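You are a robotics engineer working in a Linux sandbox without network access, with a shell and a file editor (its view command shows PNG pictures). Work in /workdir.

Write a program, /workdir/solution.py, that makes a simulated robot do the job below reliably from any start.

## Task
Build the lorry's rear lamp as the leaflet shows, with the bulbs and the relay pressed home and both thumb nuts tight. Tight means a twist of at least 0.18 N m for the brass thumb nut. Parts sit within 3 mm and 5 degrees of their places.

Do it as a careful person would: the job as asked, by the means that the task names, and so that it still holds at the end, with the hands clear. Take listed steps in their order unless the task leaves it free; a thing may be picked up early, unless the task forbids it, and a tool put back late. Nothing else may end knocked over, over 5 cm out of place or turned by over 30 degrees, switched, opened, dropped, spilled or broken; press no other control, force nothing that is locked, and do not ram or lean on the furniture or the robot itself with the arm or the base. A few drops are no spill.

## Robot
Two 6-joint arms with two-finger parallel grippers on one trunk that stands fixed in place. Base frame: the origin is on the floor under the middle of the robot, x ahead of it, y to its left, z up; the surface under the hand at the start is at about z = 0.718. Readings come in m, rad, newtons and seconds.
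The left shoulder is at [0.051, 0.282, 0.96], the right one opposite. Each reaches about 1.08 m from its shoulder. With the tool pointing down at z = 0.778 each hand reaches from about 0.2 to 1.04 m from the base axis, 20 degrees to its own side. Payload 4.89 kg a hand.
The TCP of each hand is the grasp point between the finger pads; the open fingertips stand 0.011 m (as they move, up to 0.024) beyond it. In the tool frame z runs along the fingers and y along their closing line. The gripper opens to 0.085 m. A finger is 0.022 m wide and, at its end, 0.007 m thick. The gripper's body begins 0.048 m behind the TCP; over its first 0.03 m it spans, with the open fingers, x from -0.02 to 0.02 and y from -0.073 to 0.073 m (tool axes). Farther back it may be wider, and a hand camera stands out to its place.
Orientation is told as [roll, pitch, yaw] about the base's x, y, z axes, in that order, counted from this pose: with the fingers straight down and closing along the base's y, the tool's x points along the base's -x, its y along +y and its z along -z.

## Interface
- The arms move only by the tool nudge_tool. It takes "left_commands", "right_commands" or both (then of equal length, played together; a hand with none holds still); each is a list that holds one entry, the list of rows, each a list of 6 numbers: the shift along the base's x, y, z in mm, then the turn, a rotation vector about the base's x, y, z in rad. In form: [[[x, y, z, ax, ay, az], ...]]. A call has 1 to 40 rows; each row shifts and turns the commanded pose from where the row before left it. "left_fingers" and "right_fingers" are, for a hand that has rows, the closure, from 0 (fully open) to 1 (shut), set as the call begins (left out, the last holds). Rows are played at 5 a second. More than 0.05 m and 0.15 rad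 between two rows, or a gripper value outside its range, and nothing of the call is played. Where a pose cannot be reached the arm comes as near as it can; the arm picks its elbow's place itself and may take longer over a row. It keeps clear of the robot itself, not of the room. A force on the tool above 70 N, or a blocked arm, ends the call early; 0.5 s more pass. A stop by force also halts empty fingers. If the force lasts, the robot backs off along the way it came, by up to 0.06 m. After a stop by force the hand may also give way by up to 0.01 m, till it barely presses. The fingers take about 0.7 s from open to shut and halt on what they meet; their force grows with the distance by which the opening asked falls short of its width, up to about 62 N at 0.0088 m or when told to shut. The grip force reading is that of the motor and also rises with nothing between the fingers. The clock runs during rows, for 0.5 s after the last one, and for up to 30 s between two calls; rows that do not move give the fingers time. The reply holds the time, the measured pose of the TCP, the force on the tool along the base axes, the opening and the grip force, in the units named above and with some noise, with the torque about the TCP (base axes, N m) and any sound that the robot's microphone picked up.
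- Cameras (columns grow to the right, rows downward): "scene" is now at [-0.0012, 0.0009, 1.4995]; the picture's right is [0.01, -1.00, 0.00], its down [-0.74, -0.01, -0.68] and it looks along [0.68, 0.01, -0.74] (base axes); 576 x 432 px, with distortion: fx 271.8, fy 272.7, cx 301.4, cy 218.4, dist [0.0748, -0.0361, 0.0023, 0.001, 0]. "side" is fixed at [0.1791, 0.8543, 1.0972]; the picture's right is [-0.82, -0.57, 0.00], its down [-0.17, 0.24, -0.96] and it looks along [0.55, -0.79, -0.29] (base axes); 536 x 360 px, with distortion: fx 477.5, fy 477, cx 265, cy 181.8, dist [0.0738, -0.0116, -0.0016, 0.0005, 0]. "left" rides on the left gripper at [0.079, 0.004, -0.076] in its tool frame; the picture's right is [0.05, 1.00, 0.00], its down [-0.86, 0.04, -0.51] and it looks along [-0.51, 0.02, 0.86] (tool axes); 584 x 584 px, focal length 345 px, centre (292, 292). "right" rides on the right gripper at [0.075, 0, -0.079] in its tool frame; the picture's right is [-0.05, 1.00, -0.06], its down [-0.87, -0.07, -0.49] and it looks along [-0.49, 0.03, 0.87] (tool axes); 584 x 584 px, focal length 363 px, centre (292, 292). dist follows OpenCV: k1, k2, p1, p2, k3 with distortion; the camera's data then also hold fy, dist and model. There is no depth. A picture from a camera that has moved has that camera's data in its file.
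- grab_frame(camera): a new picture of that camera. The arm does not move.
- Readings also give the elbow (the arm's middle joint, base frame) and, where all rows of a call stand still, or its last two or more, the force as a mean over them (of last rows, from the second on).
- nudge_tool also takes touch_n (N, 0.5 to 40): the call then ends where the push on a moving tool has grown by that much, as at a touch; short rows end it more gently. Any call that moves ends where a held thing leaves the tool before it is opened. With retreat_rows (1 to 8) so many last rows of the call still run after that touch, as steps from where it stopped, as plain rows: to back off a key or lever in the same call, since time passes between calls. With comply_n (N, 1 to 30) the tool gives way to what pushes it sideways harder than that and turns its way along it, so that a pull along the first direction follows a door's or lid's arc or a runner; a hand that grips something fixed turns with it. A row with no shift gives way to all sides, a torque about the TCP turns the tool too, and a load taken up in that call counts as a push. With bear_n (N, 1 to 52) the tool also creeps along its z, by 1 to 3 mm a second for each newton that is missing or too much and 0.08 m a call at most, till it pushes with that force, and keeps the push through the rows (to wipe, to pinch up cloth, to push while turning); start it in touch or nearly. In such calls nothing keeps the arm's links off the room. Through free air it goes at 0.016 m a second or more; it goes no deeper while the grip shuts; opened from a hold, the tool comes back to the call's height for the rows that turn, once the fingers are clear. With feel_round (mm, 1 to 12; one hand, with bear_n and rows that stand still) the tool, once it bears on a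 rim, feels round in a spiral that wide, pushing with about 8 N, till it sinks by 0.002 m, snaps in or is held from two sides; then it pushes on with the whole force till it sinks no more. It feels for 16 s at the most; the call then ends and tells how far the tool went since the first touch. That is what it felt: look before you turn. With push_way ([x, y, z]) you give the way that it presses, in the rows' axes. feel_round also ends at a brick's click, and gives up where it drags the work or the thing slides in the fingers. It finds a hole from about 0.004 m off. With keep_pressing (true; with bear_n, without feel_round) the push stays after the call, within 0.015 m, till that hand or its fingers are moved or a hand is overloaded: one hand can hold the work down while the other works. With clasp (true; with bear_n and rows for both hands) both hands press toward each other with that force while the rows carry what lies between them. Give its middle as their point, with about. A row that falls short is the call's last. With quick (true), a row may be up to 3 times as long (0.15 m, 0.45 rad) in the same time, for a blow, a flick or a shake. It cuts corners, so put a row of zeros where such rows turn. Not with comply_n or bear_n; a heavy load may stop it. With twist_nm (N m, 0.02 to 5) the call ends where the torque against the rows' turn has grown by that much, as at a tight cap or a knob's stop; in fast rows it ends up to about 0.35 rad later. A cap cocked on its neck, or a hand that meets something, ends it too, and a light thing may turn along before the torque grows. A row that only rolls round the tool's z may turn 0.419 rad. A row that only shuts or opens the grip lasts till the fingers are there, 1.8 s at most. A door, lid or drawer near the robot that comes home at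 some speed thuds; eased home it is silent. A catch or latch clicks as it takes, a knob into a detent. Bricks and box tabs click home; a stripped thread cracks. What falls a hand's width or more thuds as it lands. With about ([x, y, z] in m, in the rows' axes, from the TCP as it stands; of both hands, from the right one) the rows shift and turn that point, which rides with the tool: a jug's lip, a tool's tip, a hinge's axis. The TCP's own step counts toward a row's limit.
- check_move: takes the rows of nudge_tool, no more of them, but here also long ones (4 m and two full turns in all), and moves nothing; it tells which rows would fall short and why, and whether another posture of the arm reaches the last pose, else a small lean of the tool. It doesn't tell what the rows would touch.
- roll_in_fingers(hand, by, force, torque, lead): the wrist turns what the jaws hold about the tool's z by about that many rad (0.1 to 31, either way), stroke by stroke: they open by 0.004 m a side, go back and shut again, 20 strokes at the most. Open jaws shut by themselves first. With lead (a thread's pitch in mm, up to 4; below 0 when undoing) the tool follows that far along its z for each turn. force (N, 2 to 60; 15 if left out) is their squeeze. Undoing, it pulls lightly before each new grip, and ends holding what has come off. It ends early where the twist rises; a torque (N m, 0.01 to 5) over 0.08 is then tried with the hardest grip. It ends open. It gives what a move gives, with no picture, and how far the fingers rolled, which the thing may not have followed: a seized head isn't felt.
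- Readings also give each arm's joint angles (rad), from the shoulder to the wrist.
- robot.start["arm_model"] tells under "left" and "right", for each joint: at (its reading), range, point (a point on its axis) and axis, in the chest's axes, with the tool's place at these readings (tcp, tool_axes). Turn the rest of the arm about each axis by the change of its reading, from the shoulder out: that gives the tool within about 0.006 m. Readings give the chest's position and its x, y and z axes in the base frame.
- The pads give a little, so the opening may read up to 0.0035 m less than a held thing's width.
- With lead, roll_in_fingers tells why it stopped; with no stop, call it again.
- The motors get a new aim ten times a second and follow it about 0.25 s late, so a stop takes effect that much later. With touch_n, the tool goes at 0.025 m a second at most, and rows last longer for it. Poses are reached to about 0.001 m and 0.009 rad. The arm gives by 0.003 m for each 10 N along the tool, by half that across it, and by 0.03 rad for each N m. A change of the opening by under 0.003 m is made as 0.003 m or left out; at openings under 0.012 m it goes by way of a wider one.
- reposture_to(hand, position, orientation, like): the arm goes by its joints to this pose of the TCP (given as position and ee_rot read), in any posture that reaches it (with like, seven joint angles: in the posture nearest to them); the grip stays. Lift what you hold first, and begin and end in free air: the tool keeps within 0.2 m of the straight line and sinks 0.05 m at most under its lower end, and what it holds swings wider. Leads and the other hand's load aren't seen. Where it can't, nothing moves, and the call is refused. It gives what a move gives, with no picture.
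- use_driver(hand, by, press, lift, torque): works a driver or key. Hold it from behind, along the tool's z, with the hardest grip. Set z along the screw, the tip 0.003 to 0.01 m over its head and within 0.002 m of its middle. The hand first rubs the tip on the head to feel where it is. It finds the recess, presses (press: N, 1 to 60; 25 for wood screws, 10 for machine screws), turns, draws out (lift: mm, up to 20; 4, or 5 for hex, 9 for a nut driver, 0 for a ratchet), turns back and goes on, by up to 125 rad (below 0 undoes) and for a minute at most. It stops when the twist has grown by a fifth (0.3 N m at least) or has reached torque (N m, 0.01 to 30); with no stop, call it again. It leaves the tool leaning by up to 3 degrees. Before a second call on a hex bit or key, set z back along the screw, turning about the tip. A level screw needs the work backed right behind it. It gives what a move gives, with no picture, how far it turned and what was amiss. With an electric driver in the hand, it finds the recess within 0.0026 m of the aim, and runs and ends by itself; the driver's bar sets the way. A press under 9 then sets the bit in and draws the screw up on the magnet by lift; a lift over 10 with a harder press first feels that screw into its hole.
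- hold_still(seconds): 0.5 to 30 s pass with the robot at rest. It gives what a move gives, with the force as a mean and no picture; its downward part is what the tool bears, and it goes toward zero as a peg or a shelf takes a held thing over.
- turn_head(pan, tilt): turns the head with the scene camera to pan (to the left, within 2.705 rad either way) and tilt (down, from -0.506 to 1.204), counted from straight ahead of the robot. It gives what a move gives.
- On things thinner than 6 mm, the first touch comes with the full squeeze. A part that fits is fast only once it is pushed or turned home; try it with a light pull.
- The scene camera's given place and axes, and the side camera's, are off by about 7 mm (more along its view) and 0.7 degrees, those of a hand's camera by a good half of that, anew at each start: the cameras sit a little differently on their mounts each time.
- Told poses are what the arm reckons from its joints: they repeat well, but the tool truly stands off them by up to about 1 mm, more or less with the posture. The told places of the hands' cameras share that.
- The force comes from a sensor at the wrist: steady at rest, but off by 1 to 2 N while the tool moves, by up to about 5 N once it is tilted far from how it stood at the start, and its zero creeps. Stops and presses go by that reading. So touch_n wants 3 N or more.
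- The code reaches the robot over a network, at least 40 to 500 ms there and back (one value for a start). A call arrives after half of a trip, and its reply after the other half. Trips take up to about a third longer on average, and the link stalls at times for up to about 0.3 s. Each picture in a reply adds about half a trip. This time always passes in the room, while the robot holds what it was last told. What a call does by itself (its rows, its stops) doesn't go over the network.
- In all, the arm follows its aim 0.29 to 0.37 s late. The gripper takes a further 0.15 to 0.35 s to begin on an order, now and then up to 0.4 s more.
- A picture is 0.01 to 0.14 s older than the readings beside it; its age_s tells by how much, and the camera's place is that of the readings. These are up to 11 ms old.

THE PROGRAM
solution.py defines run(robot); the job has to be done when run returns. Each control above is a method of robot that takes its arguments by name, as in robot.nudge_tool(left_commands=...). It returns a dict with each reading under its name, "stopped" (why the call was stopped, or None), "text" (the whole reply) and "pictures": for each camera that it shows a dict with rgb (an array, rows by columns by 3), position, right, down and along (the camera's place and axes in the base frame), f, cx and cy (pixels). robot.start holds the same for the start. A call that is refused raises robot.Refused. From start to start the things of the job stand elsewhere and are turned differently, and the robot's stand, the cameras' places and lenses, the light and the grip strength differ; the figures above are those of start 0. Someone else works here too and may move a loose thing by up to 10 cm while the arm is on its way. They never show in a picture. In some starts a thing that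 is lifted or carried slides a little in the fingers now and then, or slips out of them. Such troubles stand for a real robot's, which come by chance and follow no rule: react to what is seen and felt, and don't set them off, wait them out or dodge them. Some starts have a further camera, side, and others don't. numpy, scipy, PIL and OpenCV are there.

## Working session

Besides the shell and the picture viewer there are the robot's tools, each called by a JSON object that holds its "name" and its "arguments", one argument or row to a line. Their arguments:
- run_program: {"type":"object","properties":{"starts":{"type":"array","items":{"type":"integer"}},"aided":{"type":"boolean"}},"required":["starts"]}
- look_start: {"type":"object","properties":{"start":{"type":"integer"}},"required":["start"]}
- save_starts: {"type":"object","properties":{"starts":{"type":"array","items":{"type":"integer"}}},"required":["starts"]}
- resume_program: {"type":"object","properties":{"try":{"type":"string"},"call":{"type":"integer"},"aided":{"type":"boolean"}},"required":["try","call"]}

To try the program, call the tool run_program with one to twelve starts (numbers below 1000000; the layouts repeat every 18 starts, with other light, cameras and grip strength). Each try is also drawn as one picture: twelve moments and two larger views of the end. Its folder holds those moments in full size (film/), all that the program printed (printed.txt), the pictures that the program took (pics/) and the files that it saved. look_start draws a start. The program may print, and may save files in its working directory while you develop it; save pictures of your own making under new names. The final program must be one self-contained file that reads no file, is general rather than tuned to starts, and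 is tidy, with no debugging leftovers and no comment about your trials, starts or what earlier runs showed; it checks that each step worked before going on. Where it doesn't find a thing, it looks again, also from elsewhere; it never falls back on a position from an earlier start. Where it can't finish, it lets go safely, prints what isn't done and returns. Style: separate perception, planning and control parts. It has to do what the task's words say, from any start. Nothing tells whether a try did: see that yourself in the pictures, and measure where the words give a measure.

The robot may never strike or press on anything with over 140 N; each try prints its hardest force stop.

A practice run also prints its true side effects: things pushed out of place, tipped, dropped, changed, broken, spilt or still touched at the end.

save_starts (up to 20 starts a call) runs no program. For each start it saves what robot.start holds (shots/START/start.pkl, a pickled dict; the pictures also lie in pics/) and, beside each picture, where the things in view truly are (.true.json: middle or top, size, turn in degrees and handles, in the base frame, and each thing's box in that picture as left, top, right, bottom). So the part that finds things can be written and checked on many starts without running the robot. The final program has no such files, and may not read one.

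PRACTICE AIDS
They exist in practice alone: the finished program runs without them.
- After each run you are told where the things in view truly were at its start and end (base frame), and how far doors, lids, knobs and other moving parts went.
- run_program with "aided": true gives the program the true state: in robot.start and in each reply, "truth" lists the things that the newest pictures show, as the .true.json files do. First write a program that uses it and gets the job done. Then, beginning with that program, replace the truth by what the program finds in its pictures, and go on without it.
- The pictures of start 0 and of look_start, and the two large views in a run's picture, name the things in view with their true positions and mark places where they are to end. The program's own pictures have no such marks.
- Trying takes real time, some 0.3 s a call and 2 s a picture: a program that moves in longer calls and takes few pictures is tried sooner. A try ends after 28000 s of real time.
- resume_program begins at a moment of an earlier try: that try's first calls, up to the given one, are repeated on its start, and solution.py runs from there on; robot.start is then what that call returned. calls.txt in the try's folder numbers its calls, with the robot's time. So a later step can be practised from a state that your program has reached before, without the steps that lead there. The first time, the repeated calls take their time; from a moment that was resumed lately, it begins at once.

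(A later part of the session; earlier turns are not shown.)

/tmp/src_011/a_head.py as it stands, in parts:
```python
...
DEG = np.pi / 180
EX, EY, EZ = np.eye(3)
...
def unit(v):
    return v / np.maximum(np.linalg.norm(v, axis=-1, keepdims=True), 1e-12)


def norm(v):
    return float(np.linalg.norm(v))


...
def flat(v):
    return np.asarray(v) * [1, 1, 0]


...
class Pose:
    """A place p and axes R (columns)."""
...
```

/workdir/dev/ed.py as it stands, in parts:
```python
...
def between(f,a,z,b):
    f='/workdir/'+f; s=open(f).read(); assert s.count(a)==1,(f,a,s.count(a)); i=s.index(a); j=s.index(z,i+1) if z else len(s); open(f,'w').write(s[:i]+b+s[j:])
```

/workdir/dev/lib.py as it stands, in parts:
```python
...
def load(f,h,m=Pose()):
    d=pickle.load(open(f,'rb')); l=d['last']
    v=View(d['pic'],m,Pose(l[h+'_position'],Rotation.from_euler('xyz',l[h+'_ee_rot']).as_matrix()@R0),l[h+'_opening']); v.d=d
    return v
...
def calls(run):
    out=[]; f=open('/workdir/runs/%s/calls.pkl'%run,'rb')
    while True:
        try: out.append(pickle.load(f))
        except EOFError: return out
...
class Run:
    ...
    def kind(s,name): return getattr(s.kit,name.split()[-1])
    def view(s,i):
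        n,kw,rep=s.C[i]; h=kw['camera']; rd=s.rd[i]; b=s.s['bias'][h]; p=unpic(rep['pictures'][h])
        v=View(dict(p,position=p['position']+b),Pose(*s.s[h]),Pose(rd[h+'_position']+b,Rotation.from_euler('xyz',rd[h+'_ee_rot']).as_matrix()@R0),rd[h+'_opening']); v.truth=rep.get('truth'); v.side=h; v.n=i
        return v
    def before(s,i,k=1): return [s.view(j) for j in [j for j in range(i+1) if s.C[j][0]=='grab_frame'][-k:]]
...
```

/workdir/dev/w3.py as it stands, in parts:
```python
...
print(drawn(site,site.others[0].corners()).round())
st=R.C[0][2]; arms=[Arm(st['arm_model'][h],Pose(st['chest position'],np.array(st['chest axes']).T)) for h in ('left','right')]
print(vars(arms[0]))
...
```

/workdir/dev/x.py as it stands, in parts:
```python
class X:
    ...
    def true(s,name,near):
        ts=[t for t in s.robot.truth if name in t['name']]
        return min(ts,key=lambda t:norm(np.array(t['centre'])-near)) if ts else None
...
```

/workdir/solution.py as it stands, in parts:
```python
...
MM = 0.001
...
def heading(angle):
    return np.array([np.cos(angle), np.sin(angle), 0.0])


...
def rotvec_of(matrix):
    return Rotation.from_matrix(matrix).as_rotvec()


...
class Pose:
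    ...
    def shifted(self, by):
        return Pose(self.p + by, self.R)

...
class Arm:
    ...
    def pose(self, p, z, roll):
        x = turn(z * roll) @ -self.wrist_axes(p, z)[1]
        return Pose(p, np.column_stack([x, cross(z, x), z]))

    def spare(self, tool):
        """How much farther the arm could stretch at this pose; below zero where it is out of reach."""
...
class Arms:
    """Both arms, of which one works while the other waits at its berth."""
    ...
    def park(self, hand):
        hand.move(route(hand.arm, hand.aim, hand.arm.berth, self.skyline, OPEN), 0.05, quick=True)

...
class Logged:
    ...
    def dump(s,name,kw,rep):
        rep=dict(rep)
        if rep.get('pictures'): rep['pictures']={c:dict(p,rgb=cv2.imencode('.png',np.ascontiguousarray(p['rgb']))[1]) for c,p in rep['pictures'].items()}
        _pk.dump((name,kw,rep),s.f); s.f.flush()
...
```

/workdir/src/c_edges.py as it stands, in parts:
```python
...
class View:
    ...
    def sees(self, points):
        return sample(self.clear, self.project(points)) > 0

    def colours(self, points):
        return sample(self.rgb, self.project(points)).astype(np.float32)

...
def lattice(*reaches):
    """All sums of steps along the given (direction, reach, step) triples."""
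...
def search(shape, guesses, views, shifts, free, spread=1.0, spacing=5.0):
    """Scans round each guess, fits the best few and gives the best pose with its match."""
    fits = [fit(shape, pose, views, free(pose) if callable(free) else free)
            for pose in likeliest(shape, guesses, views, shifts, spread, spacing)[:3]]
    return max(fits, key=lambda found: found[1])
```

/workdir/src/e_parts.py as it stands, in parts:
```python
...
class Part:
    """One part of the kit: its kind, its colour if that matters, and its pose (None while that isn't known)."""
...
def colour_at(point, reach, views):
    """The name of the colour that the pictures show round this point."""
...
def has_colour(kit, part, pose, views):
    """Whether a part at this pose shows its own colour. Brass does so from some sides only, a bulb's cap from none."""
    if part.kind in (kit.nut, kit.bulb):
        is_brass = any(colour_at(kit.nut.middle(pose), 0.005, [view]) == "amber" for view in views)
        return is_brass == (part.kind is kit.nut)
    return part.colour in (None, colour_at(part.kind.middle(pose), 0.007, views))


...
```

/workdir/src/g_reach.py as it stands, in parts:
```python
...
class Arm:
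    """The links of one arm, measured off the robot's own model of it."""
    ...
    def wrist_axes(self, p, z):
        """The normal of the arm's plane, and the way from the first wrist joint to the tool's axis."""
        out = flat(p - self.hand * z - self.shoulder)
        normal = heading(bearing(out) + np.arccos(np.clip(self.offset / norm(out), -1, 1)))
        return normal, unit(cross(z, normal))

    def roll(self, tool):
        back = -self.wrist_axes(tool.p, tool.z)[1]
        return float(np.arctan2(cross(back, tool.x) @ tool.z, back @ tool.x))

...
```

```bash
cd /workdir && cat dev/w1.py; cat dev/lib.py; cat dev/logger.py; cat dev/trace.py; ls runs | tail -30; cat dev/ed.py dev/sum.sh
```

```text
exec(open('/workdir/dev/lib.py').read())
def hs(kind,pose,views,at):
    points = pose.to_world(at) + lattice(*[(axis, 0.004, 0.002) for axis in (EX, EY, EZ)]) if kind.name=='bulb' else kind.middle(pose) + lattice(*[(axis, 0.007, 0.003) for axis in (EX, EY, EZ)])
    o=[]
    for view in views:
        px=view.colours(points)[view.sees(points)]
        if len(px): h,s,v=cv2.cvtColor(np.float32([[np.median(px, axis=0)]]), cv2.COLOR_RGB2HSV)[0, 0]; o.append('%d/%d'%(h,100*s))
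    return ','.join(o)
for run in sorted(glob.glob('/workdir/runs/01[12]_*')):
    R=Run(os.path.basename(run)); out={'bulb':[],'thumb nut':[],'reflector':[]}
    for w,n,k in R.K:
        if w=='examine' and k['kind'] in out and k['pose'] and len(out[k['kind']])<(4 if k['kind']=='bulb' else 2):
            V=R.before(n,2); kind=R.kind(k['kind']); out[k['kind']].append(hs(kind,Pose(*k['pose']),V,[0,0,.01]))
    print(run[-11:],' | '.join(k[:3]+' '+' '.join(v) for k,v in out.items()),flush=True)
import glob,pickle,sys,os
for _f in sorted(glob.glob('/workdir/src/[a-y]_*.py')): exec(compile(open(_f).read(),_f,'exec'))
np.set_printoptions(precision=2,suppress=True,linewidth=200)
R0=np.diag([-1.,1.,-1.])
CAL=pickle.load(open('/workdir/dev/cal.pkl','rb'))
def mount(e): return Pose(e[:3]*1e-3,turn(e[3:6]*1e-3))
def load(f,h,m=Pose()):
    d=pickle.load(open(f,'rb')); l=d['last']
    v=View(d['pic'],m,Pose(l[h+'_position'],Rotation.from_euler('xyz',l[h+'_ee_rot']).as_matrix()@R0),l[h+'_opening']); v.d=d
    return v
def draw(view,items,zoom=3,size=None,label='',mask=False):
    """crop round first item with outline dots"""
    lines=[Outline(s,p,view,5) for s,p in items]
    uv=np.vstack([l.uv for l in lines]+[view.project(items[0][1].p)[None]]); c=(uv.min(0)+uv.max(0))/2; r=np.ptp(uv,axis=0).max()/2*1.15+8
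    W=size or int(2*r*zoom); z=W/(2*r)
    M=np.array([[z,0,W/2-c[0]*z],[0,z,W/2-c[1]*z]]); src=view.rgb[:,:,::-1].copy()
    if mask: src[...,2]=np.where(view.clear>0,src[...,2],np.minimum(src[...,2].astype(int)+50,255))
    im=cv2.warpAffine(src,M,(W,W),flags=cv2.INTER_CUBIC)
    for l in lines:
        for p,e in zip(l.uv,l.evidence(l.uv)):
            q=(M@np.r_[p,1]*16).round().astype(int); cv2.circle(im,tuple(q),18,(0,255,0) if e>0.4 else (255,0,255),-1,cv2.LINE_AA,4)
    cv2.putText(im,label,(3,14),0,.5,(0,255,255),1,cv2.LINE_AA)
    return im
def sheet(ims,cols,out='/workdir/pics/m.png'):
    ims=list(ims); H=max(i.shape[0] for i in ims);W=max(i.shape[1] for i in ims)
    ims=[cv2.copyMakeBorder(i,0,H-i.shape[0],0,W-i.shape[1],cv2.BORDER_CONSTANT) for i in ims]
    while len(ims)%cols: ims.append(np.zeros_like(ims[0]))
    cv2.imwrite(out,np.vstack([np.hstack(ims[i:i+cols]) for i in range(0,len(ims),cols)]))
def calls(run):
    out=[]; f=open('/workdir/runs/%s/calls.pkl'%run,'rb')
    while True:
        try: out.append(pickle.load(f))
        except EOFError: return out
def unpic(p): return dict(p,rgb=cv2.imdecode(p['rgb'],1))
exec(open('/workdir/dev/cals.txt').read())
def cal(s,h):
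    c=np.array(CALS[s,h]); return Pose(c[:3],turn(c[3:6])),Pose(c[6:9],turn(EZ*c[9])),Kit(c[10])
def views_of(run,mounts=None):
    s=int(run.split('start')[1]); rd={}; out={}
    for i,(n,kw,rep) in enumerate(calls(run)):
        if n!='grab_frame': rd.update(rep)
        elif kw['camera'] in ('left','right'):
            h=kw['camera']; m=mounts[h] if mounts else cal(s,h)[0]
            v=View(unpic(rep['pictures'][h]),m,Pose(rd[h+'_position'],Rotation.from_euler('xyz',rd[h+'_ee_rot']).as_matrix()@R0),rd[h+'_opening']); v.truth=rep.get('truth'); v.side=h; v.n=i; out[i]=v
    return out
def crop(v,c,r,W=300):
    uv=v.project(np.array(c)); k=r*v.f[0]/v.depth(np.array(c)); z=W/2/k
    return cv2.warpAffine(v.rgb[:,:,::-1].copy(),np.array([[z,0,W/2-uv[0]*z],[0,z,W/2-uv[1]*z]]),(W,W),flags=cv2.INTER_CUBIC)
def dataset(run):
    L=open('/workdir/runs/%s/log.txt'%run).read().split('\n'); C={}
    for l in L:
        if l.startswith('CAL'): c=np.array(eval(l[l.index('['):l.index(']')+1])); C[l.split()[1]]=(Pose(c[:3],turn(c[3:6])),Pose(c[6:9],turn(EZ*c[9])),c[10])
    V=views_of(run,{h:c[0] for h,c in C.items()}); T={}
    for l in L:
        if l.startswith('VIEW'): w=l.split(); V[int(w[1])].tag=w[2:]
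    for v in V.values():
        for t in v.truth:
            if any(k in t['name'] for k in ('reflector','bulb','lens','nut','relay','bezel','leaflet','housing')) and not any(norm(np.array(t['centre'])-u['centre'])<0.004 for u in T.values()): T[len(T)]=t
    return list(V.values()),C,list(T.values())
def ds(s):
    run=[os.path.basename(os.path.dirname(f)) for f in glob.glob('/workdir/runs/*_start%d/cal2.pkl'%s)][0]
    V,_,T=dataset(run); C=pickle.load(open('/workdir/runs/%s/cal2.pkl'%run,'rb'))
    S=Pose((C['left'][2]+C['right'][2])/2,C['left'][3])
    for v in V:
        c=C[v.side]; v.told=v.told.shifted(S.p-c[2]); v.tool=v.tool.shifted(S.p-c[2]); v.eye=v.told@Pose(c[0],c[1]); v.mask_hand()
    return V,S,Kit((C['left'][4]+C['right'][4])/2),T
def closeups(V,t): return [v for v in V if v.tag[0]=='close' and norm(np.array(eval(v.tag[2]))-t['centre'])<0.004]
def keeps(run):
    out=[]; f=open('/workdir/runs/%s/keep.pkl'%run,'rb')
    while True:
        try: out.append(pickle.load(f))
        except EOFError: return out
MID={'bezel':5,'lens':28,'reflector':13,'relay':9.5,'thumb nut':7.5,'bulb':23.5}
class Run:
    def __init__(s,run):
        s.name=run; s.C=calls(run); s.K=keeps(run); s.s=[k for k in s.K if k[0]=='site'][0][2]; s.site=Site(Pose(*s.s['frame']),Kit(s.s['scale'])); s.kit=s.site.kit
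        s.rd={}; rd={}
        for i,(n,kw,rep) in enumerate(s.C):
            if n!='grab_frame': rd=dict(rd,**rep)
            s.rd[i]=rd
    def kind(s,name): return getattr(s.kit,name.split()[-1])
    def view(s,i):
        n,kw,rep=s.C[i]; h=kw['camera']; rd=s.rd[i]; b=s.s['bias'][h]; p=unpic(rep['pictures'][h])
        v=View(dict(p,position=p['position']+b),Pose(*s.s[h]),Pose(rd[h+'_position']+b,Rotation.from_euler('xyz',rd[h+'_ee_rot']).as_matrix()@R0),rd[h+'_opening']); v.truth=rep.get('truth'); v.side=h; v.n=i
        return v
    def before(s,i,k=1): return [s.view(j) for j in [j for j in range(i+1) if s.C[j][0]=='grab_frame'][-k:]]
def drawn(site,p): return site.frame.to_local(p)/site.kit.mm


import pickle as _pk
np.set_printoptions(precision=2,suppress=True,linewidth=220)
_LOG=open('log.txt','w')
def log(*a): print(*a,file=_LOG,flush=True)
class Logged:
    def __init__(s,r):
        s.all={}; s.r=r; s.Refused=r.Refused; s.n=0; s.f=open('calls.pkl','wb'); s.start=r.start; s.truth=r.start.get('truth'); s.dump('start',{},r.start)
    def dump(s,name,kw,rep):
        rep=dict(rep)
        if rep.get('pictures'): rep['pictures']={c:dict(p,rgb=cv2.imencode('.png',np.ascontiguousarray(p['rgb']))[1]) for c,p in rep['pictures'].items()}
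        _pk.dump((name,kw,rep),s.f); s.f.flush()
    def __getattr__(s,name):
        def f(**kw):
            rep=getattr(s.r,name)(**kw); s.n+=1; s.dump(name,kw,rep)
            if name=='grab_frame': s.truth=rep.get('truth'); s.all.update({(t['name'],tuple(t['centre'])):t for t in s.truth or []})
            h=kw.get('hand') or ('left' if 'left_commands' in kw else 'right' if 'right_commands' in kw else None)
            o={k:(round(v,3) if isinstance(v,float) else v) for k,v in kw.items() if 'commands' not in k and k!='hand'}
            t='  #%d %s %s'%(s.n,name[:5],o or '')
            if h and h+'_position' in rep:
                if h+'_commands' in kw: t+=' %drows'%len(kw[h+'_commands'][0])
                ex={k:v for k,v in rep.items() if not k.startswith(('left','right','chest','head','time','stopped','text','pictures','truth'))}
                t+=' %s t%.0f p%s r%s F%s T%s op%.1f g%.0f %s %s'%(h[0],rep['time'],np.array(rep[h+'_position'])*1000,np.round(np.array(rep[h+'_ee_rot'])/DEG,1),np.array(rep[h+'_wrist_force']),np.array(rep[h+'_wrist_torque']),rep[h+'_opening']*1000,rep[h+'_gripper_force'],ex or '',(rep['stopped'] or '').replace("; the commanded pose now lies on the row's line, as far along as the tool got",''))
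            log(' '.join(t.split()))
            return rep
        return f

import time as _time
MID={'bezel':5,'lens':28,'reflector':13,'relay':9.5,'thumb nut':7.5,'bulb':23.5}
_R=[None]; _SITE=[None]
def drawn(site,p): return site.frame.to_local(p)/site.kit.mm
def vs_truth(kind,pose):
    if pose is None: return 'None'
    site=_SITE[0]; m=pose.to_world([0,0,MID[kind.name]*site.kit.mm]); ts=[t for t in (_R[0].truth or []) if kind.name in t['name']]
    o='at%s t%.0f'%(drawn(site,m).round(1),angle_between(pose.z,EZ)/DEG)
    if ts:
        t=min(ts,key=lambda t:norm(m-t['centre'])); o+=' err%s T%s'%(((m-t['centre'])*1000).round(1),t['tilt'])
    return ' '.join(o.split())
def _wrap(owner,name,after=None,before=None):
    f=owner[name] if isinstance(owner,dict) else getattr(owner,name)
    def g(*a,**k):
        if before: before(*a,**k)
        t=_time.process_time()
        try: r=f(*a,**k)
        except (Mishap,Trouble) as e:
            log('!!',name,type(e).__name__,e,'#%d'%_R[0].n); raise
        if after: after(r,*a,**k)
        return r
    owner.__setitem__(name,g) if isinstance(owner,dict) else setattr(owner,name,g)
G=globals()
def _n(): return '#%d'%_R[0].n
def _ex(r,site,part,views): _SITE[0]=site; log('EXAMINE',_n(),part.kind.name,vs_truth(part.kind,r),'s%.2f'%match(part.kind.shape,r,views) if r else 'was '+vs_truth(part.kind,part.pose)); _keep('examine',kind=part.kind.name,guess=part.pose,pose=r)
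_wrap(G,'examine',_ex)
def _seen(r,kit,kind,pose,view):
    shape=kit.globe if kind is kit.bulb else kind.shape; ray=unit(kind.middle(pose)-view.eye.p); ac=unit(cross(ray,view.eye.y))
    P,s=fit(shape,pose,[view],freedoms([0.002*ac,0.002*cross(ray,ac)]))
    log('SEEN' if r else 'NOTSEEN',_n(),kind.name,vs_truth(kind,pose),'s%.2f'%s,((P.p-pose.p)*1000).round(1)); _keep('seen',kind=kind.name,pose=pose,r=r)
_wrap(G,'seen_at',_seen)
def _pl(p,arms,site,part,seat,shunned=()):
    log('PLAN',part.kind.name,p and '%s c%.1f tilt%d/%d w%.0f op%.0f/%.0f %s'%('LR'[arms.index(p.arm)],p.cost,round(angle_between(p.pick.tool.z,-EZ)/DEG),round(angle_between(p.put.tool.z,-EZ)/DEG),p.grip.width*1000,p.pick.opening*1000,p.put.opening*1000,'seat' if p.place is seat else drawn(site,p.place.pose.p).round()))
_wrap(G,'plan_transfer',_pl)
_KF=open('keep.pkl','wb')
def _keep(what,**k): _pk.dump((what,_R[0].n,{a:((b.p,b.R) if isinstance(b,Pose) else b) for a,b in k.items()}),_KF); _KF.flush()
def _su(site,sc):
    _SITE[0]=site; log('SITE',site.frame.p*1000,bearing(site.frame.x)/DEG,site.kit.scale,[h.bias*1000 for h in sc.arms.hands])
    _keep('site',frame=site.frame,scale=site.kit.scale,**{h.side:h.mount_error for h in sc.arms.hands},bias={h.side:h.bias for h in sc.arms.hands})
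    keep=_R[0].truth; _R[0].truth=list(_R[0].all.values())
    for p in site.parts: log('FOUND',p.kind.name,vs_truth(p.kind,p.pose))
    _R[0].truth=keep
_wrap(Scout,'set_up',_su)
_wrap(Scout,'measure_housing',lambda r,s,h:log('CAL',_n(),h.side,r[0].p*1000,bearing(r[0].x)/DEG,r[1]))
def _ca(r,site,parts,views,tiles,thorough=False):
    if _SITE[0] or thorough: _SITE[0]=site; log('SEARCH',_n(),thorough,parts[0].kind.name,[drawn(site,parts[0].kind.middle(p)).round().tolist() for p,_ in r[:3]])
_wrap(G,'candidates',_ca)
for _m in ('take','set_down','press_home','tighten','bring'): _wrap(Fitter,_m)
def _lb(s,hand,tool,place):
    if _R[0].truth is not None: hand.look(); log('INHAND',_n(),vs_truth(hand.part.kind,hand.tool@hand.held))
_wrap(Fitter,'lower',lambda r,s,hand,tool,place:log('LOWER',_n(),((hand.tool.p-tool.p)*1000).round(1)),_lb)
_wrap(Fitter,'draw_out',lambda r,s,hand,above:log('DRAW',_n(),r))
_wrap(Fitter,'let_go',before=lambda s:log('LETGO',_n()))
def _hn(r,site,views,reach):
    t=[t for t in (_R[0].truth or []) if 'housing' in t['name']]
    log('HOUSING',_n(),r and '%s %.2f s%.2f'%(drawn(site,r.p)[:2].round(1),wrap(bearing(r.x)-bearing(site.frame.x))/DEG,match(site.kit.housing,r,views)),t and drawn(site,np.array(t[0]['centre']))[:2].round(1)); _keep('housing',pose=r)
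_wrap(G,'housing_near',_hn)
_wrap(G,'do_step',before=lambda f,kind,colour,seat:log('==== STEP',kind.name,colour or '',_n(),'t%.0f'%f.arms.hands[0].readings['time']))
_run=run
def run(robot):
    _R[0]=Logged(robot)
    try: _run(_R[0])
    except Exception:
        import traceback; log(traceback.format_exc()); raise
    log('END')
011_start0
011_start1
011_start10
011_start11
011_start2
011_start3
011_start4
011_start5
011_start6
011_start7
011_start8
011_start9
012_start12
012_start13
012_start14
012_start15
012_start16
012_start17
013_start54
013_start55
013_start56
013_start57
013_start58
013_start59
013_start60
013_start61
013_start62
013_start63
013_start64
013_start65
def sub(f,a,b):
    f='/workdir/'+f; s=open(f).read(); assert s.count(a)==1,(f,a,s.count(a)); open(f,'w').write(s.replace(a,b))
def between(f,a,z,b):
    f='/workdir/'+f; s=open(f).read(); assert s.count(a)==1,(f,a,s.count(a)); i=s.index(a); j=s.index(z,i+1) if z else len(s); open(f,'w').write(s[:i]+b+s[j:])
cd /workdir; B=$1; shift
for s in "$@"; do echo "#### $s"; grep -v '^ *#' runs/${B}_start$s/log.txt | python3 -c "
import sys,re
L=[l.rstrip() for l in sys.stdin]
def big(l,t):
    m=re.search(r'err\[([^\]]*)\]',l)
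    return m and sum(float(x)**2 for x in m.group(1).split())>t*t
steps=[[]]
for l in L:
    if l.startswith('===='): steps.append([])
    steps[-1].append(l)
for l in steps[0]:
    if l.startswith('FOUND') and ('None' in l or big(l,14 if 'relay' in l else 5)) or l.startswith('!!') or l.startswith('SITE'): print(l[:150])
for st in steps[1:]:
    if any(l.startswith(('!!','NOTSEEN','SEARCH','Trace')) for l in st):
        for l in st:
            if not l.startswith(('SEEN','LETGO')) and not (l.startswith('HOUSING') and 'None' not in l): print(l[:130])
print('LOWER',' '.join(st[0].split()[2][:3]+':'+','.join(l.rstrip(' ]').split()[-1] for l in st if l.startswith('LOWER')) for st in steps[1:]))
print([l for l in L if l.startswith('HOUSING')][-1:])
"; done
```

```bash
cd /workdir && python3 - <<'E'
exec(open('/workdir/dev/ed.py').read())
between('src/e_parts.py','def has_colour(','def along_stripes','''def has_colour(kit, part, pose, views):
    """Whether a part at this pose shows its own colour. A nut is brass on its top or its flank; a bulb's cap is not."""
    if part.kind not in (kit.nut, kit.bulb):
        return part.colour in (None, colour_at(part.kind.middle(pose), 0.007, views))
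    middle = kit.nut.middle(pose)
    on_top = any(colour_at(middle, 0.005, [view]) == "amber" for view in views)
    flanks = [(middle + 13 * kit.mm * unit(flat(view.eye.p - middle)), view) for view in views]
    on_flank = any(colour_at(flank, 0.002, [view]) == "amber" for flank, view in flanks)
    return on_top or on_flank if part.kind is kit.nut else not on_top


''')
E
cat > dev/w4.py <<'E'
exec(open('/workdir/dev/lib.py').read())
def hs(point,reach,view):
    points = point + lattice(*[(axis, reach, 0.45*reach) for axis in (EX, EY, EZ)])
    px=view.colours(points)[view.sees(points)]
    if not len(px): return '-'
    h,s,v=cv2.cvtColor(np.float32([[np.median(px, axis=0)]]), cv2.COLOR_RGB2HSV)[0, 0]; return '%d/%d'%(h,100*s)
for run in sorted(glob.glob('/workdir/runs/01[123]_*')):
    R=Run(os.path.basename(run)); out=[]
    for w,n,k in R.K:
        if w=='examine' and k['kind']=='thumb nut':
            V=R.before(n,2); kind=R.kit.nut; pose=Pose(*(k['pose'] or k['guess'])); m=kind.middle(pose)
            out.append(('' if has_colour(R.kit,Part(kind),pose,V) else 'NO ')+('' if k['pose'] else '(none)')+' '.join(hs(m,.005,v)+':'+hs(m+13*R.kit.mm*unit(flat(v.eye.p-m)),.002,v) for v in V))
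    print(run[-11:],' | '.join(out[:4]),flush=True)
E
python3 dev/w4.py
```

```text
/011_start0 
/011_start1 
011_start10 46/66:39/75 41/73:40/62 | 40/71:32/87 38/79:33/61
011_start11 63/6:33/89 37/85:30/61 | 59/19:31/90 37/85:29/63
/011_start2 
/011_start3 
/011_start4 39/77:40/78 56/45:38/77 | 38/79:32/92 39/85:34/64 | 38/77:39/84 39/83:36/68 | 39/78:37/85 39/84:36/71
/011_start5 
/011_start6 36/76:30/87 36/79:29/67 | 36/75:30/90 36/76:32/67
/011_start7 
/011_start8 78/21:33/84 37/81:60/8 | 82/17:33/83 38/77:35/45
/011_start9 53/34:33/84 40/63:33/81 | 34/81:29/94 34/87:28/72
012_start12 47/54:32/92 38/84:35/66 | 43/63:33/93 39/83:34/66 | (none)37/51:36/51 36/56:34/57 | 38/81:33/90 39/81:34/65
012_start13 42/75:38/83 42/77:36/66 | 41/78:34/94 40/79:37/75
012_start14 45/81:44/82 42/89:49/36 | 44/81:35/100 43/87:35/85
012_start15 
012_start16 54/48:29/84 35/80:27/56 | 37/71:29/86 34/79:28/58 | 44/58:29/69 34/79:33/73
012_start17 39/71:39/76 39/71:37/56 | 36/86:31/94 36/87:31/89
013_start54 
013_start55 40/84:42/75 41/85:37/42 | 39/83:41/74 40/86:46/25
013_start56 58/16:30/91 37/80:30/72 | 60/27:36/81 37/77:37/62
013_start57 40/79:31/98 38/87:32/83 | 40/80:33/97 39/86:31/80
013_start58 53/57:37/80 54/57:38/77 | NO (none)25/17:26/18 25/17:25/17 | (none)59/0:39/84 53/20:37/81 | 39/82:41/80 52/5:39/84
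013_start59 43/83:40/89 42/86:38/67 | 43/84:33/100 42/92:37/83
013_start60 48/58:33/93 38/87:33/64 | 59/39:32/94 37/87:33/68
013_start61 45/74:44/73 43/76:43/47 | 47/67:35/85 42/79:41/60
013_start62 38/77:28/97 37/86:30/57 | 50/56:28/96 35/88:29/72
013_start63 40/69:37/79 39/73:36/76 | 38/72:30/91 36/80:29/75
013_start64 59/41:34/77 39/77:34/56 | 39/76:30/90 35/90:29/57
013_start65 35/82:28/93 35/86:32/72 | 35/82:29/93 35/91:30/72
```

```bash
cd /workdir && grep -l check_move dev/*.py; grep -h -B12 -A8 check_move dev/e*.py | head -90; grep -n "body" runs/013_start61/log.txt | cut -c1-400 | head
```

```text
(no output)
```

```bash
cd /workdir && grep -rl check_move runs/*/calls.txt dev | head; python3 - <<'E'
exec(open('/workdir/dev/lib.py').read())
for run in sorted(glob.glob('/workdir/runs/01[123]_*')):
    C=calls(os.path.basename(run))
    for i,(n,kw,rep) in enumerate(C):
        t=rep.get('text','')
        if 'short' in t or 'body' in t or 'reach' in t:
            ls=[l for l in t.split('\n') if 'short' in l or 'body' in l or 'reach' in l]
            h='left' if 'left_commands' in kw else 'right'
            if n=='nudge_tool': print(run[-11:],i,h,rep[h+'_position'],np.round(np.array(rep[h+'_ee_rot'])/DEG),ls[0][:260])
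E
```

```text
/011_start6 225 left [0.4318, 0.2098, 0.7607] [ -1. -47.   0.] left hand out of reach, approached as far as the arm can: row 4 (row 4: the arm would meet the robot's body; short by 0.004 m and 0.0 rad)
/011_start8 567 right [0.5179, -0.4211, 0.7916] [ -0. -55.  -6.] right hand out of reach, approached as far as the arm can: row 11 (row 11: the arm would meet the robot's body; short by 0.016 m and 0.0 rad)
/011_start8 568 right [0.5178, -0.4209, 0.7894] [ -0. -55.  -6.] right hand out of reach, approached as far as the arm can: row 2 (row 2: the arm would meet the robot's body; short by 0.004 m and 0.0 rad)
013_start61 276 left [0.4845, 0.3308, 0.7716] [  0. -45.   0.] left hand out of reach, approached as far as the arm can: row 4 (row 4: the arm would meet the robot's body; short by 0.005 m and 0.0 rad)
013_start61 277 left [0.4845, 0.3309, 0.7716] [  0. -45.   0.] left hand out of reach, approached as far as the arm can: row 1 (row 1: the arm would meet the robot's body; short by 0.026 m and 0.0 rad)
013_start61 278 left [0.4845, 0.3309, 0.7716] [  0. -45.   0.] left hand out of reach, approached as far as the arm can: row 1 (row 1: the arm would meet the robot's body; short by 0.018 m and 0.0 rad)
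013_start61 279 left [0.4845, 0.3309, 0.7716] [  0. -45.   0.] left hand out of reach, approached as far as the arm can: row 1 (row 1: the arm would meet the robot's body; short by 0.013 m and 0.0 rad)
013_start61 292 left [0.4848, 0.3317, 0.7726] [ -1. -45.   1.] left hand out of reach, approached as far as the arm can: row 3 (row 3: the arm would meet the robot's body; short by 0.003 m and 0.0 rad)
013_start61 293 left [0.4848, 0.3317, 0.7726] [ -1. -45.   1.] left hand out of reach, approached as far as the arm can: row 1 (row 1: the arm would meet the robot's body; short by 0.027 m and 0.0 rad)
013_start61 294 left [0.4848, 0.3317, 0.7726] [ -1. -45.   1.] left hand out of reach, approached as far as the arm can: row 1 (row 1: the arm would meet the robot's body; short by 0.019 m and 0.0 rad)
013_start61 295 left [0.4848, 0.3317, 0.7726] [ -1. -45.   1.] left hand out of reach, approached as far as the arm can: row 1 (row 1: the arm would meet the robot's body; short by 0.014 m and 0.0 rad)
```

```bash
cd /workdir && cat > dev/probe.py <<'E'

def run(robot):
    import pickle
    arms=Arms(robot)
    for h in arms.hands: arms.park(h)
    rng=np.random.default_rng(1); out=[]
    while len(out)<900:
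        h=arms.hands[len(out)%2]; s=h.arm.outward[1]
        low=rng.random()<0.65
        p=np.array([rng.uniform(0.28,0.72),s*rng.uniform(-0.38,0.62),rng.uniform(0.725,0.80) if low else rng.uniform(0.8,1.0)])
        t=rng.uniform(0,1)**0.5*60*DEG; b=rng.normal(0,1.2)
        z=heading(b)*np.sin(t)-EZ*np.cos(t)
        tool=h.arm.pose(p,z,rng.uniform(-3,3))
        if h.arm.spare(tool)<=0: continue
        up=tool.shifted(EZ*max(0,0.9-p[2]))
        P=[h.aim]+h.arm.between(h.aim,up,0.06,0.3)+h.arm.between(up,tool,0.03)
        if len(P)>41: continue
        rows=[np.r_[(b.p-a.p)/MM,rotvec_of(b.R@a.R.T)].tolist() for a,b in zip(P,P[1:])]
        try: r=robot.check_move(**{h.side+'_commands':[rows]})
        except robot.Refused as e: r={'text':'REFUSED '+str(e)}
        out.append((h.side,[(q.p,q.R) for q in P],r['text']))
    pickle.dump(out,open('probe.pkl','wb')); print(out[0][2][:300])
E
cat src/*.py dev/probe.py > solution.py; python3 -m py_compile solution.py
```

```text
(no output)
```

{"name": "run_program", "arguments": {
  "starts": [0],
  "aided": true
}}

```text
start 0: the program ran to its end; ended at 133 s after 902 calls; force stops 0; side effects: none; picture: runs/014_start0/film.png
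truly, at the start (base frame, m): lamp reflector middle [0.588, 0.426, 0.73], turned -58.0 degrees; amber lamp lens middle [0.709, -0.231, 0.753], turned 52.0 degrees; lamp reflector middle [0.616, 0.201, 0.736], turned -85.0 degrees; red lamp lens middle [0.826, -0.382, 0.749], turned 133.0 degrees; lamp reflector middle [0.844, 0.259, 0.739], turned -158.0 degrees; white lamp lens middle [0.535, -0.123, 0.745], turned 85.0 degrees; chrome lamp bezel middle [0.885, 0.019, 0.741], turned -85.0 degrees; lamp bulb middle [0.739, 0.274, 0.737], turned 150.0 degrees; lamp bulb middle [0.919, 0.302, 0.728], turned -42.0 degrees; lamp bulb middle [0.548, 0.291, 0.728], turned -22.0 degrees; brass thumb nut middle [0.6, 0.041, 0.725], turned -36.0 degrees; brass thumb nut middle [0.831, -0.253, 0.734], turned 45.0 degrees; flasher relay middle [0.957, -0.391, 0.731], turned -53.0 degrees; rear lamp housing middle [0.737, 0.006, 0.747], turned -85.0 degrees; lamp kit board middle [0.788, 0.01, 0.73], turned -85.0 degrees; teal bike shorts middle [0.799, -0.562, 0.751], its own corners (two of the hem, then the upper outer ends) [[0.751, -0.556, 0.719], [0.767, -0.673, 0.719], [0.877, -0.678, 0.723], [0.889, -0.526, 0.721]], the middle of its top edge [0.827, -0.637, 0.719], 19% lying open
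truly, at the end (base frame, m): lamp reflector middle [0.588, 0.426, 0.73], turned -58.0 degrees; amber lamp lens middle [0.709, -0.231, 0.753], turned 52.0 degrees; lamp reflector middle [0.616, 0.201, 0.736], turned -85.0 degrees; red lamp lens middle [0.826, -0.382, 0.749], turned 133.0 degrees; lamp reflector middle [0.844, 0.259, 0.739], turned -158.0 degrees; white lamp lens middle [0.535, -0.123, 0.745], turned 85.0 degrees; chrome lamp bezel middle [0.885, 0.019, 0.741], turned -85.0 degrees; lamp bulb middle [0.739, 0.274, 0.737], turned 150.0 degrees; lamp bulb middle [0.919, 0.302, 0.728], turned -42.0 degrees; lamp bulb middle [0.548, 0.291, 0.728], turned -22.0 degrees; brass thumb nut middle [0.6, 0.041, 0.725], turned -36.0 degrees; brass thumb nut middle [0.831, -0.253, 0.734], turned 45.0 degrees; flasher relay middle [0.957, -0.391, 0.731], turned -53.0 degrees; teal bike shorts middle [0.799, -0.562, 0.751], its own corners (two of the hem, then the upper outer ends) [[0.751, -0.556, 0.719], [0.767, -0.673, 0.719], [0.877, -0.678, 0.723], [0.889, -0.526, 0.721]], the middle of its top edge [0.827, -0.637, 0.719], 19% lying open
every row is in reach
```

```bash
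cd /workdir && cat > dev/w5.py <<'E'
exec(open('/workdir/dev/lib.py').read())
import re,collections
st=pickle.load(open('/workdir/shots/0/start.pkl','rb'))
A={s:Arm(st['arm_model'][s],Pose(st['chest position'],np.array(st['chest axes']).T)) for s in ('left','right')}
O=pickle.load(open('/workdir/runs/014_start0/probe.pkl','rb'))
print(collections.Counter(re.sub(r'[\d.]+','N',t)[:150] for _,_,t in O).most_common(12))
a=A['left']; print(a.shoulder,a.length,a.offset,a.wrist,a.hand,A['right'].offset)
def feat(a,tool):
    normal, ahead = a.wrist_axes(tool.p, tool.z)
    span = tool.p - a.hand * tool.z - a.wrist * ahead - a.offset * normal - a.shoulder
    return span
for s,P,t in O:
    if 'every row' not in t:
        m=re.search(r'rows? (\d+)',t); k=int(m.group(1)); tool=Pose(*P[k]); sp=feat(A[s],tool)
        print(s[0],k,len(P)-1,tool.p,tool.z,'span',sp,'%.3f'%norm(flat(sp)),re.search(r'\(([^;)]*)',t).group(1)[-30:])
E
python3 dev/w5.py | head -120
```

```text
[('every row is in reach', 838), ("right hand would fall short: row N (row N: the arm would meet the robot's body; short by N m and N rad; no clear posture reaches the last pose from he", 9), ("left hand would fall short: row N (row N: the arm would meet the robot's body; short by N m and N rad; no clear posture reaches the last pose from her", 7), ("right hand would fall short: row N, N, N, N, N (row N: the arm would meet the robot's body; short by N m and N rad; no clear posture reaches the last ", 6), ("left hand would fall short: row N, N (row N: the arm would meet the robot's body; short by N m and N rad; no clear posture reaches the last pose from ", 5), ("right hand would fall short: row N, N (row N: the arm would meet the robot's body; short by N m and N rad; no clear posture reaches the last pose from", 3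), ("right hand would fall short: row N, N, N (row N: the arm would meet the robot's body; short by N m and N rad; no clear posture reaches the last pose f", 3), ("left hand would fall short: row N, N, N, N, N, N, N (row N: the arm would meet the robot's body; short by N m and N rad; no clear posture reaches the ", 2), ('left hand would fall short: row N, N, N, N, N, N, N (row N: the arm would meet the other arm; short by N m and N rad; no clear posture reaches the las', 2), ('left hand would fall short: row N, N, N, N, N, N (row N: the arm would meet the other arm; short by N m and N rad; no clear posture reaches the last p', 2), ('right hand would fall short: row N, N, N, N, N, N, N (row N: the arm would meet the other arm; short by N m and N rad; no clear posture reaches the la', 2), ('left hand would fall short: row N, N, N, N, N (row N: the arm would meet the other arm; short by N m and N rad; no clear posture reaches the last pose', 2)]
[0.06 0.42 0.96] 0.8169271187969886 -0.13401093206098275 0.09994232307730268 0.24205216545722696 0.13403657206329048
l 12 12 [0.49 0.51 0.76] [ 0.69  0.22 -0.69] span [ 0.13  0.1  -0.1 ] 0.161 rm would meet the robot's body
r 16 16 [ 0.32 -0.25  0.77] [ 0.1   0.16 -0.98] span [ 0.14 -0.    0.04] 0.135 rm would meet the robot's body
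l 14 21 [0.31 0.46 0.91] [ 0.23 -0.74 -0.63] span [0.04 0.18 0.17] 0.187 rm would meet the robot's body
r 12 12 [ 0.46 -0.33  0.75] [ 0.67 -0.11 -0.73] span [ 0.16 -0.01 -0.1 ] 0.159 rm would meet the robot's body
r 9 13 [ 0.47 -0.49  0.87] [ 0.66 -0.13 -0.74] span [ 0.1  -0.09  0.03] 0.137 rm would meet the robot's body
l 13 13 [0.51 0.35 0.78] [ 0.75 -0.18 -0.64] span [ 0.14  0.06 -0.09] 0.157 rm would meet the robot's body
l 15 21 [ 0.65 -0.04  0.9 ] [ 0.56  0.62 -0.55] span [ 0.47 -0.44  0.07] 0.646 rm would meet the robot's body
r 15 16 [ 0.37 -0.11  0.79] [ 0.86 -0.03 -0.52] span [ 0.16  0.18 -0.12] 0.240 rm would meet the robot's body
r 13 18 [ 0.29 -0.57  0.9 ] [ 0.58  0.33 -0.75] span [-0.02 -0.12  0.17] 0.120 rm would meet the robot's body
r 13 20 [ 0.43 -0.55  0.91] [ 0.53 -0.54 -0.65] span [ 0.12 -0.08  0.04] 0.140 rm would meet the robot's body
r 7 8 [ 0.35 -0.49  0.79] [ 0.14 -0.03 -0.99] span [ 0.09 -0.09  0.05] 0.130 rm would meet the robot's body
l 12 18 [ 0.28 -0.17  0.9 ] [ 0.67  0.2  -0.71] span [ 0.15 -0.5   0.11] 0.523 e arm would meet the other arm
r 17 17 [0.28 0.   0.75] [ 0.75  0.14 -0.65] span [ 0.13  0.26 -0.11] 0.287 rm would meet the robot's body
l 16 17 [ 0.58 -0.22  0.92] [ 0.78  0.33 -0.53] span [ 0.38 -0.56  0.06] 0.683 rm would meet the robot's body
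l 13 17 [0.48 0.45 0.84] [ 0.75  0.35 -0.56] span [ 0.14  0.05 -0.06] 0.145 rm would meet the robot's body
r 14 18 [ 0.45 -0.48  0.88] [ 0.73  0.41 -0.54] span [ 0.05 -0.12  0.07] 0.130 rm would meet the robot's body
l 20 20 [ 0.31 -0.27  0.74] [ 0.43 -0.53 -0.73] span [ 0.23 -0.43 -0.11] 0.488 rm would meet the robot's body
r 15 23 [0.34 0.17 0.91] [ 0.59 -0.46 -0.67] span [0.23 0.56 0.14] 0.606 e arm would meet the other arm
r 10 13 [ 0.34 -0.33  0.91] [ 0.56 -0.5  -0.66] span [0.12 0.05 0.07] 0.128 rm would meet the robot's body
l 14 17 [0.41 0.26 0.91] [ 0.64 -0.04 -0.76] span [ 0.13 -0.01  0.07] 0.135 rm would meet the robot's body
l 22 22 [ 0.37 -0.01  0.79] [ 0.8  -0.2  -0.56] span [ 0.19 -0.25 -0.11] 0.313 rm would meet the robot's body
r 18 20 [0.28 0.01 0.79] [ 0.68 -0.03 -0.74] span [ 0.14  0.3  -0.02] 0.329 rm would meet the robot's body
l 12 18 [ 0.33 -0.18  0.91] [ 0.58  0.37 -0.73] span [ 0.21 -0.55  0.15] 0.587 e arm would meet the other arm
l 15 20 [ 0.29 -0.29  0.87] [ 0.28 -0.14 -0.95] span [ 0.24 -0.53  0.12] 0.581 e arm would meet the other arm
r 17 17 [0.39 0.22 0.8 ] [ 0.78  0.36 -0.51] span [ 0.23  0.44 -0.12] 0.497 rm would meet the robot's body
r 19 20 [ 0.28 -0.02  0.76] [ 0.56  0.52 -0.65] span [ 0.14  0.14 -0.12] 0.192 rm would meet the robot's body
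r 14 20 [0.36 0.27 0.9 ] [ 0.7   0.17 -0.69] span [0.22 0.52 0.05] 0.565 e arm would meet the other arm
r 14 18 [ 0.39 -0.45  0.9 ] [ 0.44 -0.69 -0.58] span [0.15 0.   0.02] 0.147 rm would meet the robot's body
r 14 16 [ 0.39 -0.07  0.78] [ 0.54  0.64 -0.54] span [ 0.18  0.05 -0.12] 0.182 rm would meet the robot's body
r 18 24 [0.42 0.21 0.91] [ 0.73 -0.37 -0.57] span [0.26 0.57 0.09] 0.629 e arm would meet the other arm
l 10 21 [0.37 0.31 0.94] [ 0.57  0.09 -0.82] span [0.08 0.   0.12] 0.083 rm would meet the robot's body
r 10 22 [ 0.36 -0.49  0.94] [ 0.54 -0.12 -0.84] span [ 0.01 -0.01  0.15] 0.015 rm would meet the robot's body
r 21 21 [ 0.49 -0.27  0.76] [ 0.65  0.4  -0.65] span [ 0.15 -0.05 -0.1 ] 0.162 rm would meet the robot's body
l 13 17 [ 0.39 -0.25  0.9 ] [ 0.69  0.1  -0.72] span [ 0.24 -0.55  0.09] 0.599 e arm would meet the other arm
r 12 16 [ 0.4  -0.23  0.9 ] [ 0.54  0.23 -0.81] span [ 0.12 -0.    0.08] 0.123 rm would meet the robot's body
l 25 26 [ 0.31 -0.05  0.8 ] [ 0.53 -0.66 -0.54] span [ 0.18 -0.18 -0.12] 0.250 rm would meet the robot's body
l 15 19 [ 0.37 -0.07  0.87] [ 0.63  0.48 -0.6 ] span [ 0.23 -0.46  0.08] 0.520 e arm would meet the other arm
r 7 11 [ 0.33 -0.46  0.87] [ 0.19 -0.65 -0.74] span [ 0.12 -0.01  0.06] 0.121 rm would meet the robot's body
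r 16 17 [ 0.43 -0.21  0.93] [ 0.58 -0.62 -0.53] span [0.24 0.2  0.08] 0.311 rm would meet the robot's body
l 17 18 [ 0.37 -0.01  0.78] [ 0.58 -0.57 -0.59] span [ 0.2  -0.15 -0.12] 0.256 rm would meet the robot's body
r 9 9 [ 0.34 -0.3   0.79] [ 0.2  -0.06 -0.98] span [ 0.13 -0.    0.05] 0.134 rm would meet the robot's body
r 20 20 [0.29 0.08 0.74] [ 0.81 -0.08 -0.59] span [ 0.13  0.39 -0.11] 0.412 rm would meet the robot's body
l 11 16 [0.46 0.53 0.9 ] [ 0.69  0.11 -0.71] span [0.07 0.1  0.05] 0.122 rm would meet the robot's body
r 19 22 [0.29 0.11 0.87] [ 0.69 -0.26 -0.67] span [0.16 0.46 0.08] 0.484 e arm would meet the other arm
l 22 22 [0.39 0.02 0.77] [ 0.83  0.11 -0.54] span [ 0.19 -0.28 -0.12] 0.342 rm would meet the robot's body
r 15 20 [0.34 0.14 0.91] [ 0.74 -0.22 -0.63] span [0.19 0.47 0.09] 0.505 e arm would meet the other arm
l 19 19 [0.34 0.55 0.73] [ 0.15 -0.01 -0.99] span [0.08 0.12 0.01] 0.144 rm would meet the robot's body
r 16 18 [0.37 0.1  0.82] [ 0.6  -0.39 -0.7 ] span [0.24 0.46 0.04] 0.521 e arm would meet the other arm
l 12 13 [0.56 0.55 0.76] [ 0.84 -0.08 -0.53] span [ 0.14  0.17 -0.13] 0.222 rm would meet the robot's body
l 14 18 [ 0.3  -0.29  0.9 ] [ 0.41  0.49 -0.77] span [ 0.24 -0.7   0.17] 0.742 e arm would meet the other arm
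l 16 16 [0.47 0.53 0.74] [ 0.63  0.15 -0.76] span [ 0.1   0.11 -0.09] 0.151 rm would meet the robot's body
r 21 22 [0.33 0.01 0.78] [ 0.62  0.51 -0.6 ] span [ 0.17  0.16 -0.11] 0.239 rm would meet the robot's body
r 23 25 [0.3  0.13 0.87] [ 0.76 -0.19 -0.62] span [0.16 0.46 0.05] 0.485 e arm would meet the other arm
r 14 20 [0.3  0.22 0.9 ] [ 0.18 -0.01 -0.98] span [0.27 0.49 0.17] 0.561 e arm would meet the other arm
r 14 15 [ 0.62 -0.29  0.93] [ 0.42 -0.75 -0.51] span [0.41 0.15 0.07] 0.438 rm would meet the robot's body
l 22 23 [0.33 0.07 0.76] [ 0.78 -0.16 -0.61] span [ 0.14 -0.17 -0.12] 0.218 rm would meet the robot's body
l 8 14 [0.39 0.15 0.91] [ 0.63 -0.41 -0.66] span [ 0.14 -0.03  0.04] 0.144 rm would meet the robot's body
l 12 14 [0.3  0.23 0.82] [ 0.4   0.13 -0.91] span [ 0.12 -0.06  0.05] 0.133 rm would meet the robot's body
r 9 13 [ 0.3  -0.55  0.87] [-0.07 -0.69 -0.72] span [ 0.11 -0.05  0.06] 0.123 rm would meet the robot's body
r 17 22 [0.3  0.14 0.9 ] [ 0.39 -0.58 -0.71] span [0.23 0.57 0.16] 0.619 e arm would meet the other arm
l 18 23 [ 0.42 -0.23  0.9 ] [ 0.79  0.09 -0.6 ] span [ 0.25 -0.53  0.05] 0.591 e arm would meet the other arm
r 11 17 [0.3  0.01 0.9 ] [ 0.55 -0.66 -0.51] span [0.2  0.46 0.12] 0.505 e arm would meet the other arm
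```

```bash
cd /workdir && cat >> dev/w5.py <<'E'
print('-----')
def rule(a,tool):
    sp=feat(a,tool); return sp[0]-0.15-max(-0.7*sp[2],min(-sp@a.outward-0.3,0.14),0)
import collections
c=collections.Counter()
for s,P,t in O:
    ok='every row' in t; r=min(rule(A[s],Pose(*q)) for q in P[-1:])>0
    c[ok,r,P[-1][0][0]>0.45]+=1
    if r and not ok:
        k=int(re.search(r'rows? (\d+)',t).group(1)); tool=Pose(*P[k]); n,ah=A[s].wrist_axes(tool.p,tool.z)
        print(s[0],k,len(P)-1,tool.p,tool.z,feat(A[s],tool),'nz %.2f roll %.2f'%(n@tool.z*A[s].outward[1],A[s].roll(tool)*A[s].outward[1]),t[25:140])
print(sorted(c.items()))
print(rule(A['left'],A['left'].berth))
L=[]
for s,P,t in O:
    if 'every row' in t:
        tool=Pose(*P[-1]); n,ah=A[s].wrist_axes(tool.p,tool.z); L.append((n@tool.z*A[s].outward[1],A[s].roll(tool)*A[s].outward[1]))
L=np.array(sorted(L)); print(L[:25].T); print(L[-25:].T)
E
python3 dev/w5.py | sed -n '/-----/,$p'; python3 - <<'E'
import json,glob,numpy as np
X=[]
for f in glob.glob('/workdir/shots/*/pics/*scene*.true.json')+glob.glob('/workdir/shots/*/*scene*.true.json'):
    d=json.load(open(f)); d=d if isinstance(d,list) else d.get('things',d)
    for t in d:
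        if any(k in t['name'] for k in ('reflector','bulb','lens','nut','relay')): X.append((t['centre'][0],t['centre'][1],t['name']))
print(sorted(X)[:14])
E
```

```text
-----
l 15 21 [ 0.65 -0.04  0.9 ] [ 0.56  0.62 -0.55] [ 0.47 -0.44  0.07] nz 0.84 roll 2.14 t: row 15, 16, 17, 18, 19, 20, 21 (row 15: the arm would meet the robot's body; short by 0.005 m and 0.017 rad; no 
l 16 17 [ 0.58 -0.22  0.92] [ 0.78  0.33 -0.53] [ 0.38 -0.56  0.06] nz 0.83 roll 2.10 t: row 16, 17 (row 16: the arm would meet the robot's body; short by 0.004 m and 0.017 rad; no clear posture reache
r 16 17 [ 0.43 -0.21  0.93] [ 0.58 -0.62 -0.53] [0.24 0.2  0.08] nz 0.85 roll -1.39 rt: row 16 (row 16: the arm would meet the robot's body; short by 0.003 m and 0.017 rad; no clear posture reaches t
r 14 15 [ 0.62 -0.29  0.93] [ 0.42 -0.75 -0.51] [0.41 0.15 0.07] nz 0.85 roll -1.00 rt: row 14 (row 14: the arm would meet the robot's body; short by 0.007 m and 0.035 rad; no clear posture reaches t
[((False, np.False_, np.False_), 49), ((False, np.False_, np.True_), 9), ((False, np.True_, np.False_), 1), ((False, np.True_, np.True_), 3), ((True, np.False_, np.False_), 60), ((True, np.False_, np.True_), 29), ((True, np.True_, np.False_), 159), ((True, np.True_, np.True_), 590)]
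0.08478917212621681
[[-0.84 -0.84 -0.83 -0.82 -0.82 -0.82 -0.82 -0.82 -0.82 -0.81 -0.81 -0.81 -0.81 -0.8  -0.8  -0.8  -0.79 -0.79 -0.79 -0.79 -0.79 -0.78 -0.78 -0.78 -0.78]
 [ 0.51 -2.   -2.47 -1.71  0.75  0.03  0.29 -0.6  -0.27 -1.54  0.78  1.24 -1.38  2.07  1.95 -1.93  2.42 -0.52  0.57 -2.17  2.21  1.35  2.39 -1.74  2.41]]
[[ 0.8   0.8   0.8   0.81  0.81  0.81  0.81  0.81  0.81  0.81  0.82  0.82  0.82  0.82  0.82  0.83  0.83  0.83  0.83  0.83  0.83  0.84  0.85  0.85  0.86]
 [ 0.23  1.    0.63  2.81  2.23 -1.69 -1.8  -2.34  1.43  0.18  0.3   0.19 -0.    2.74 -2.45 -1.2   0.12  0.12 -1.27  1.05 -1.86 -2.23 -1.79  1.24  0.62]]
[(0.408, -0.187, 'white lamp lens'), (0.408, 0.238, 'lamp reflector'), (0.465, 0.272, 'lamp reflector'), (0.465, 0.272, 'lamp reflector'), (0.476, -0.484, 'amber lamp lens'), (0.512, -0.255, 'white lamp lens'), (0.512, -0.255, 'white lamp lens'), (0.529, 0.196, 'lamp reflector'), (0.534, -0.223, 'amber lamp lens'), (0.534, 0.43, 'lamp bulb'), (0.535, -0.123, 'white lamp lens'), (0.535, -0.123, 'white lamp lens'), (0.535, -0.123, 'white lamp lens'), (0.535, -0.123, 'white lamp lens')]
```

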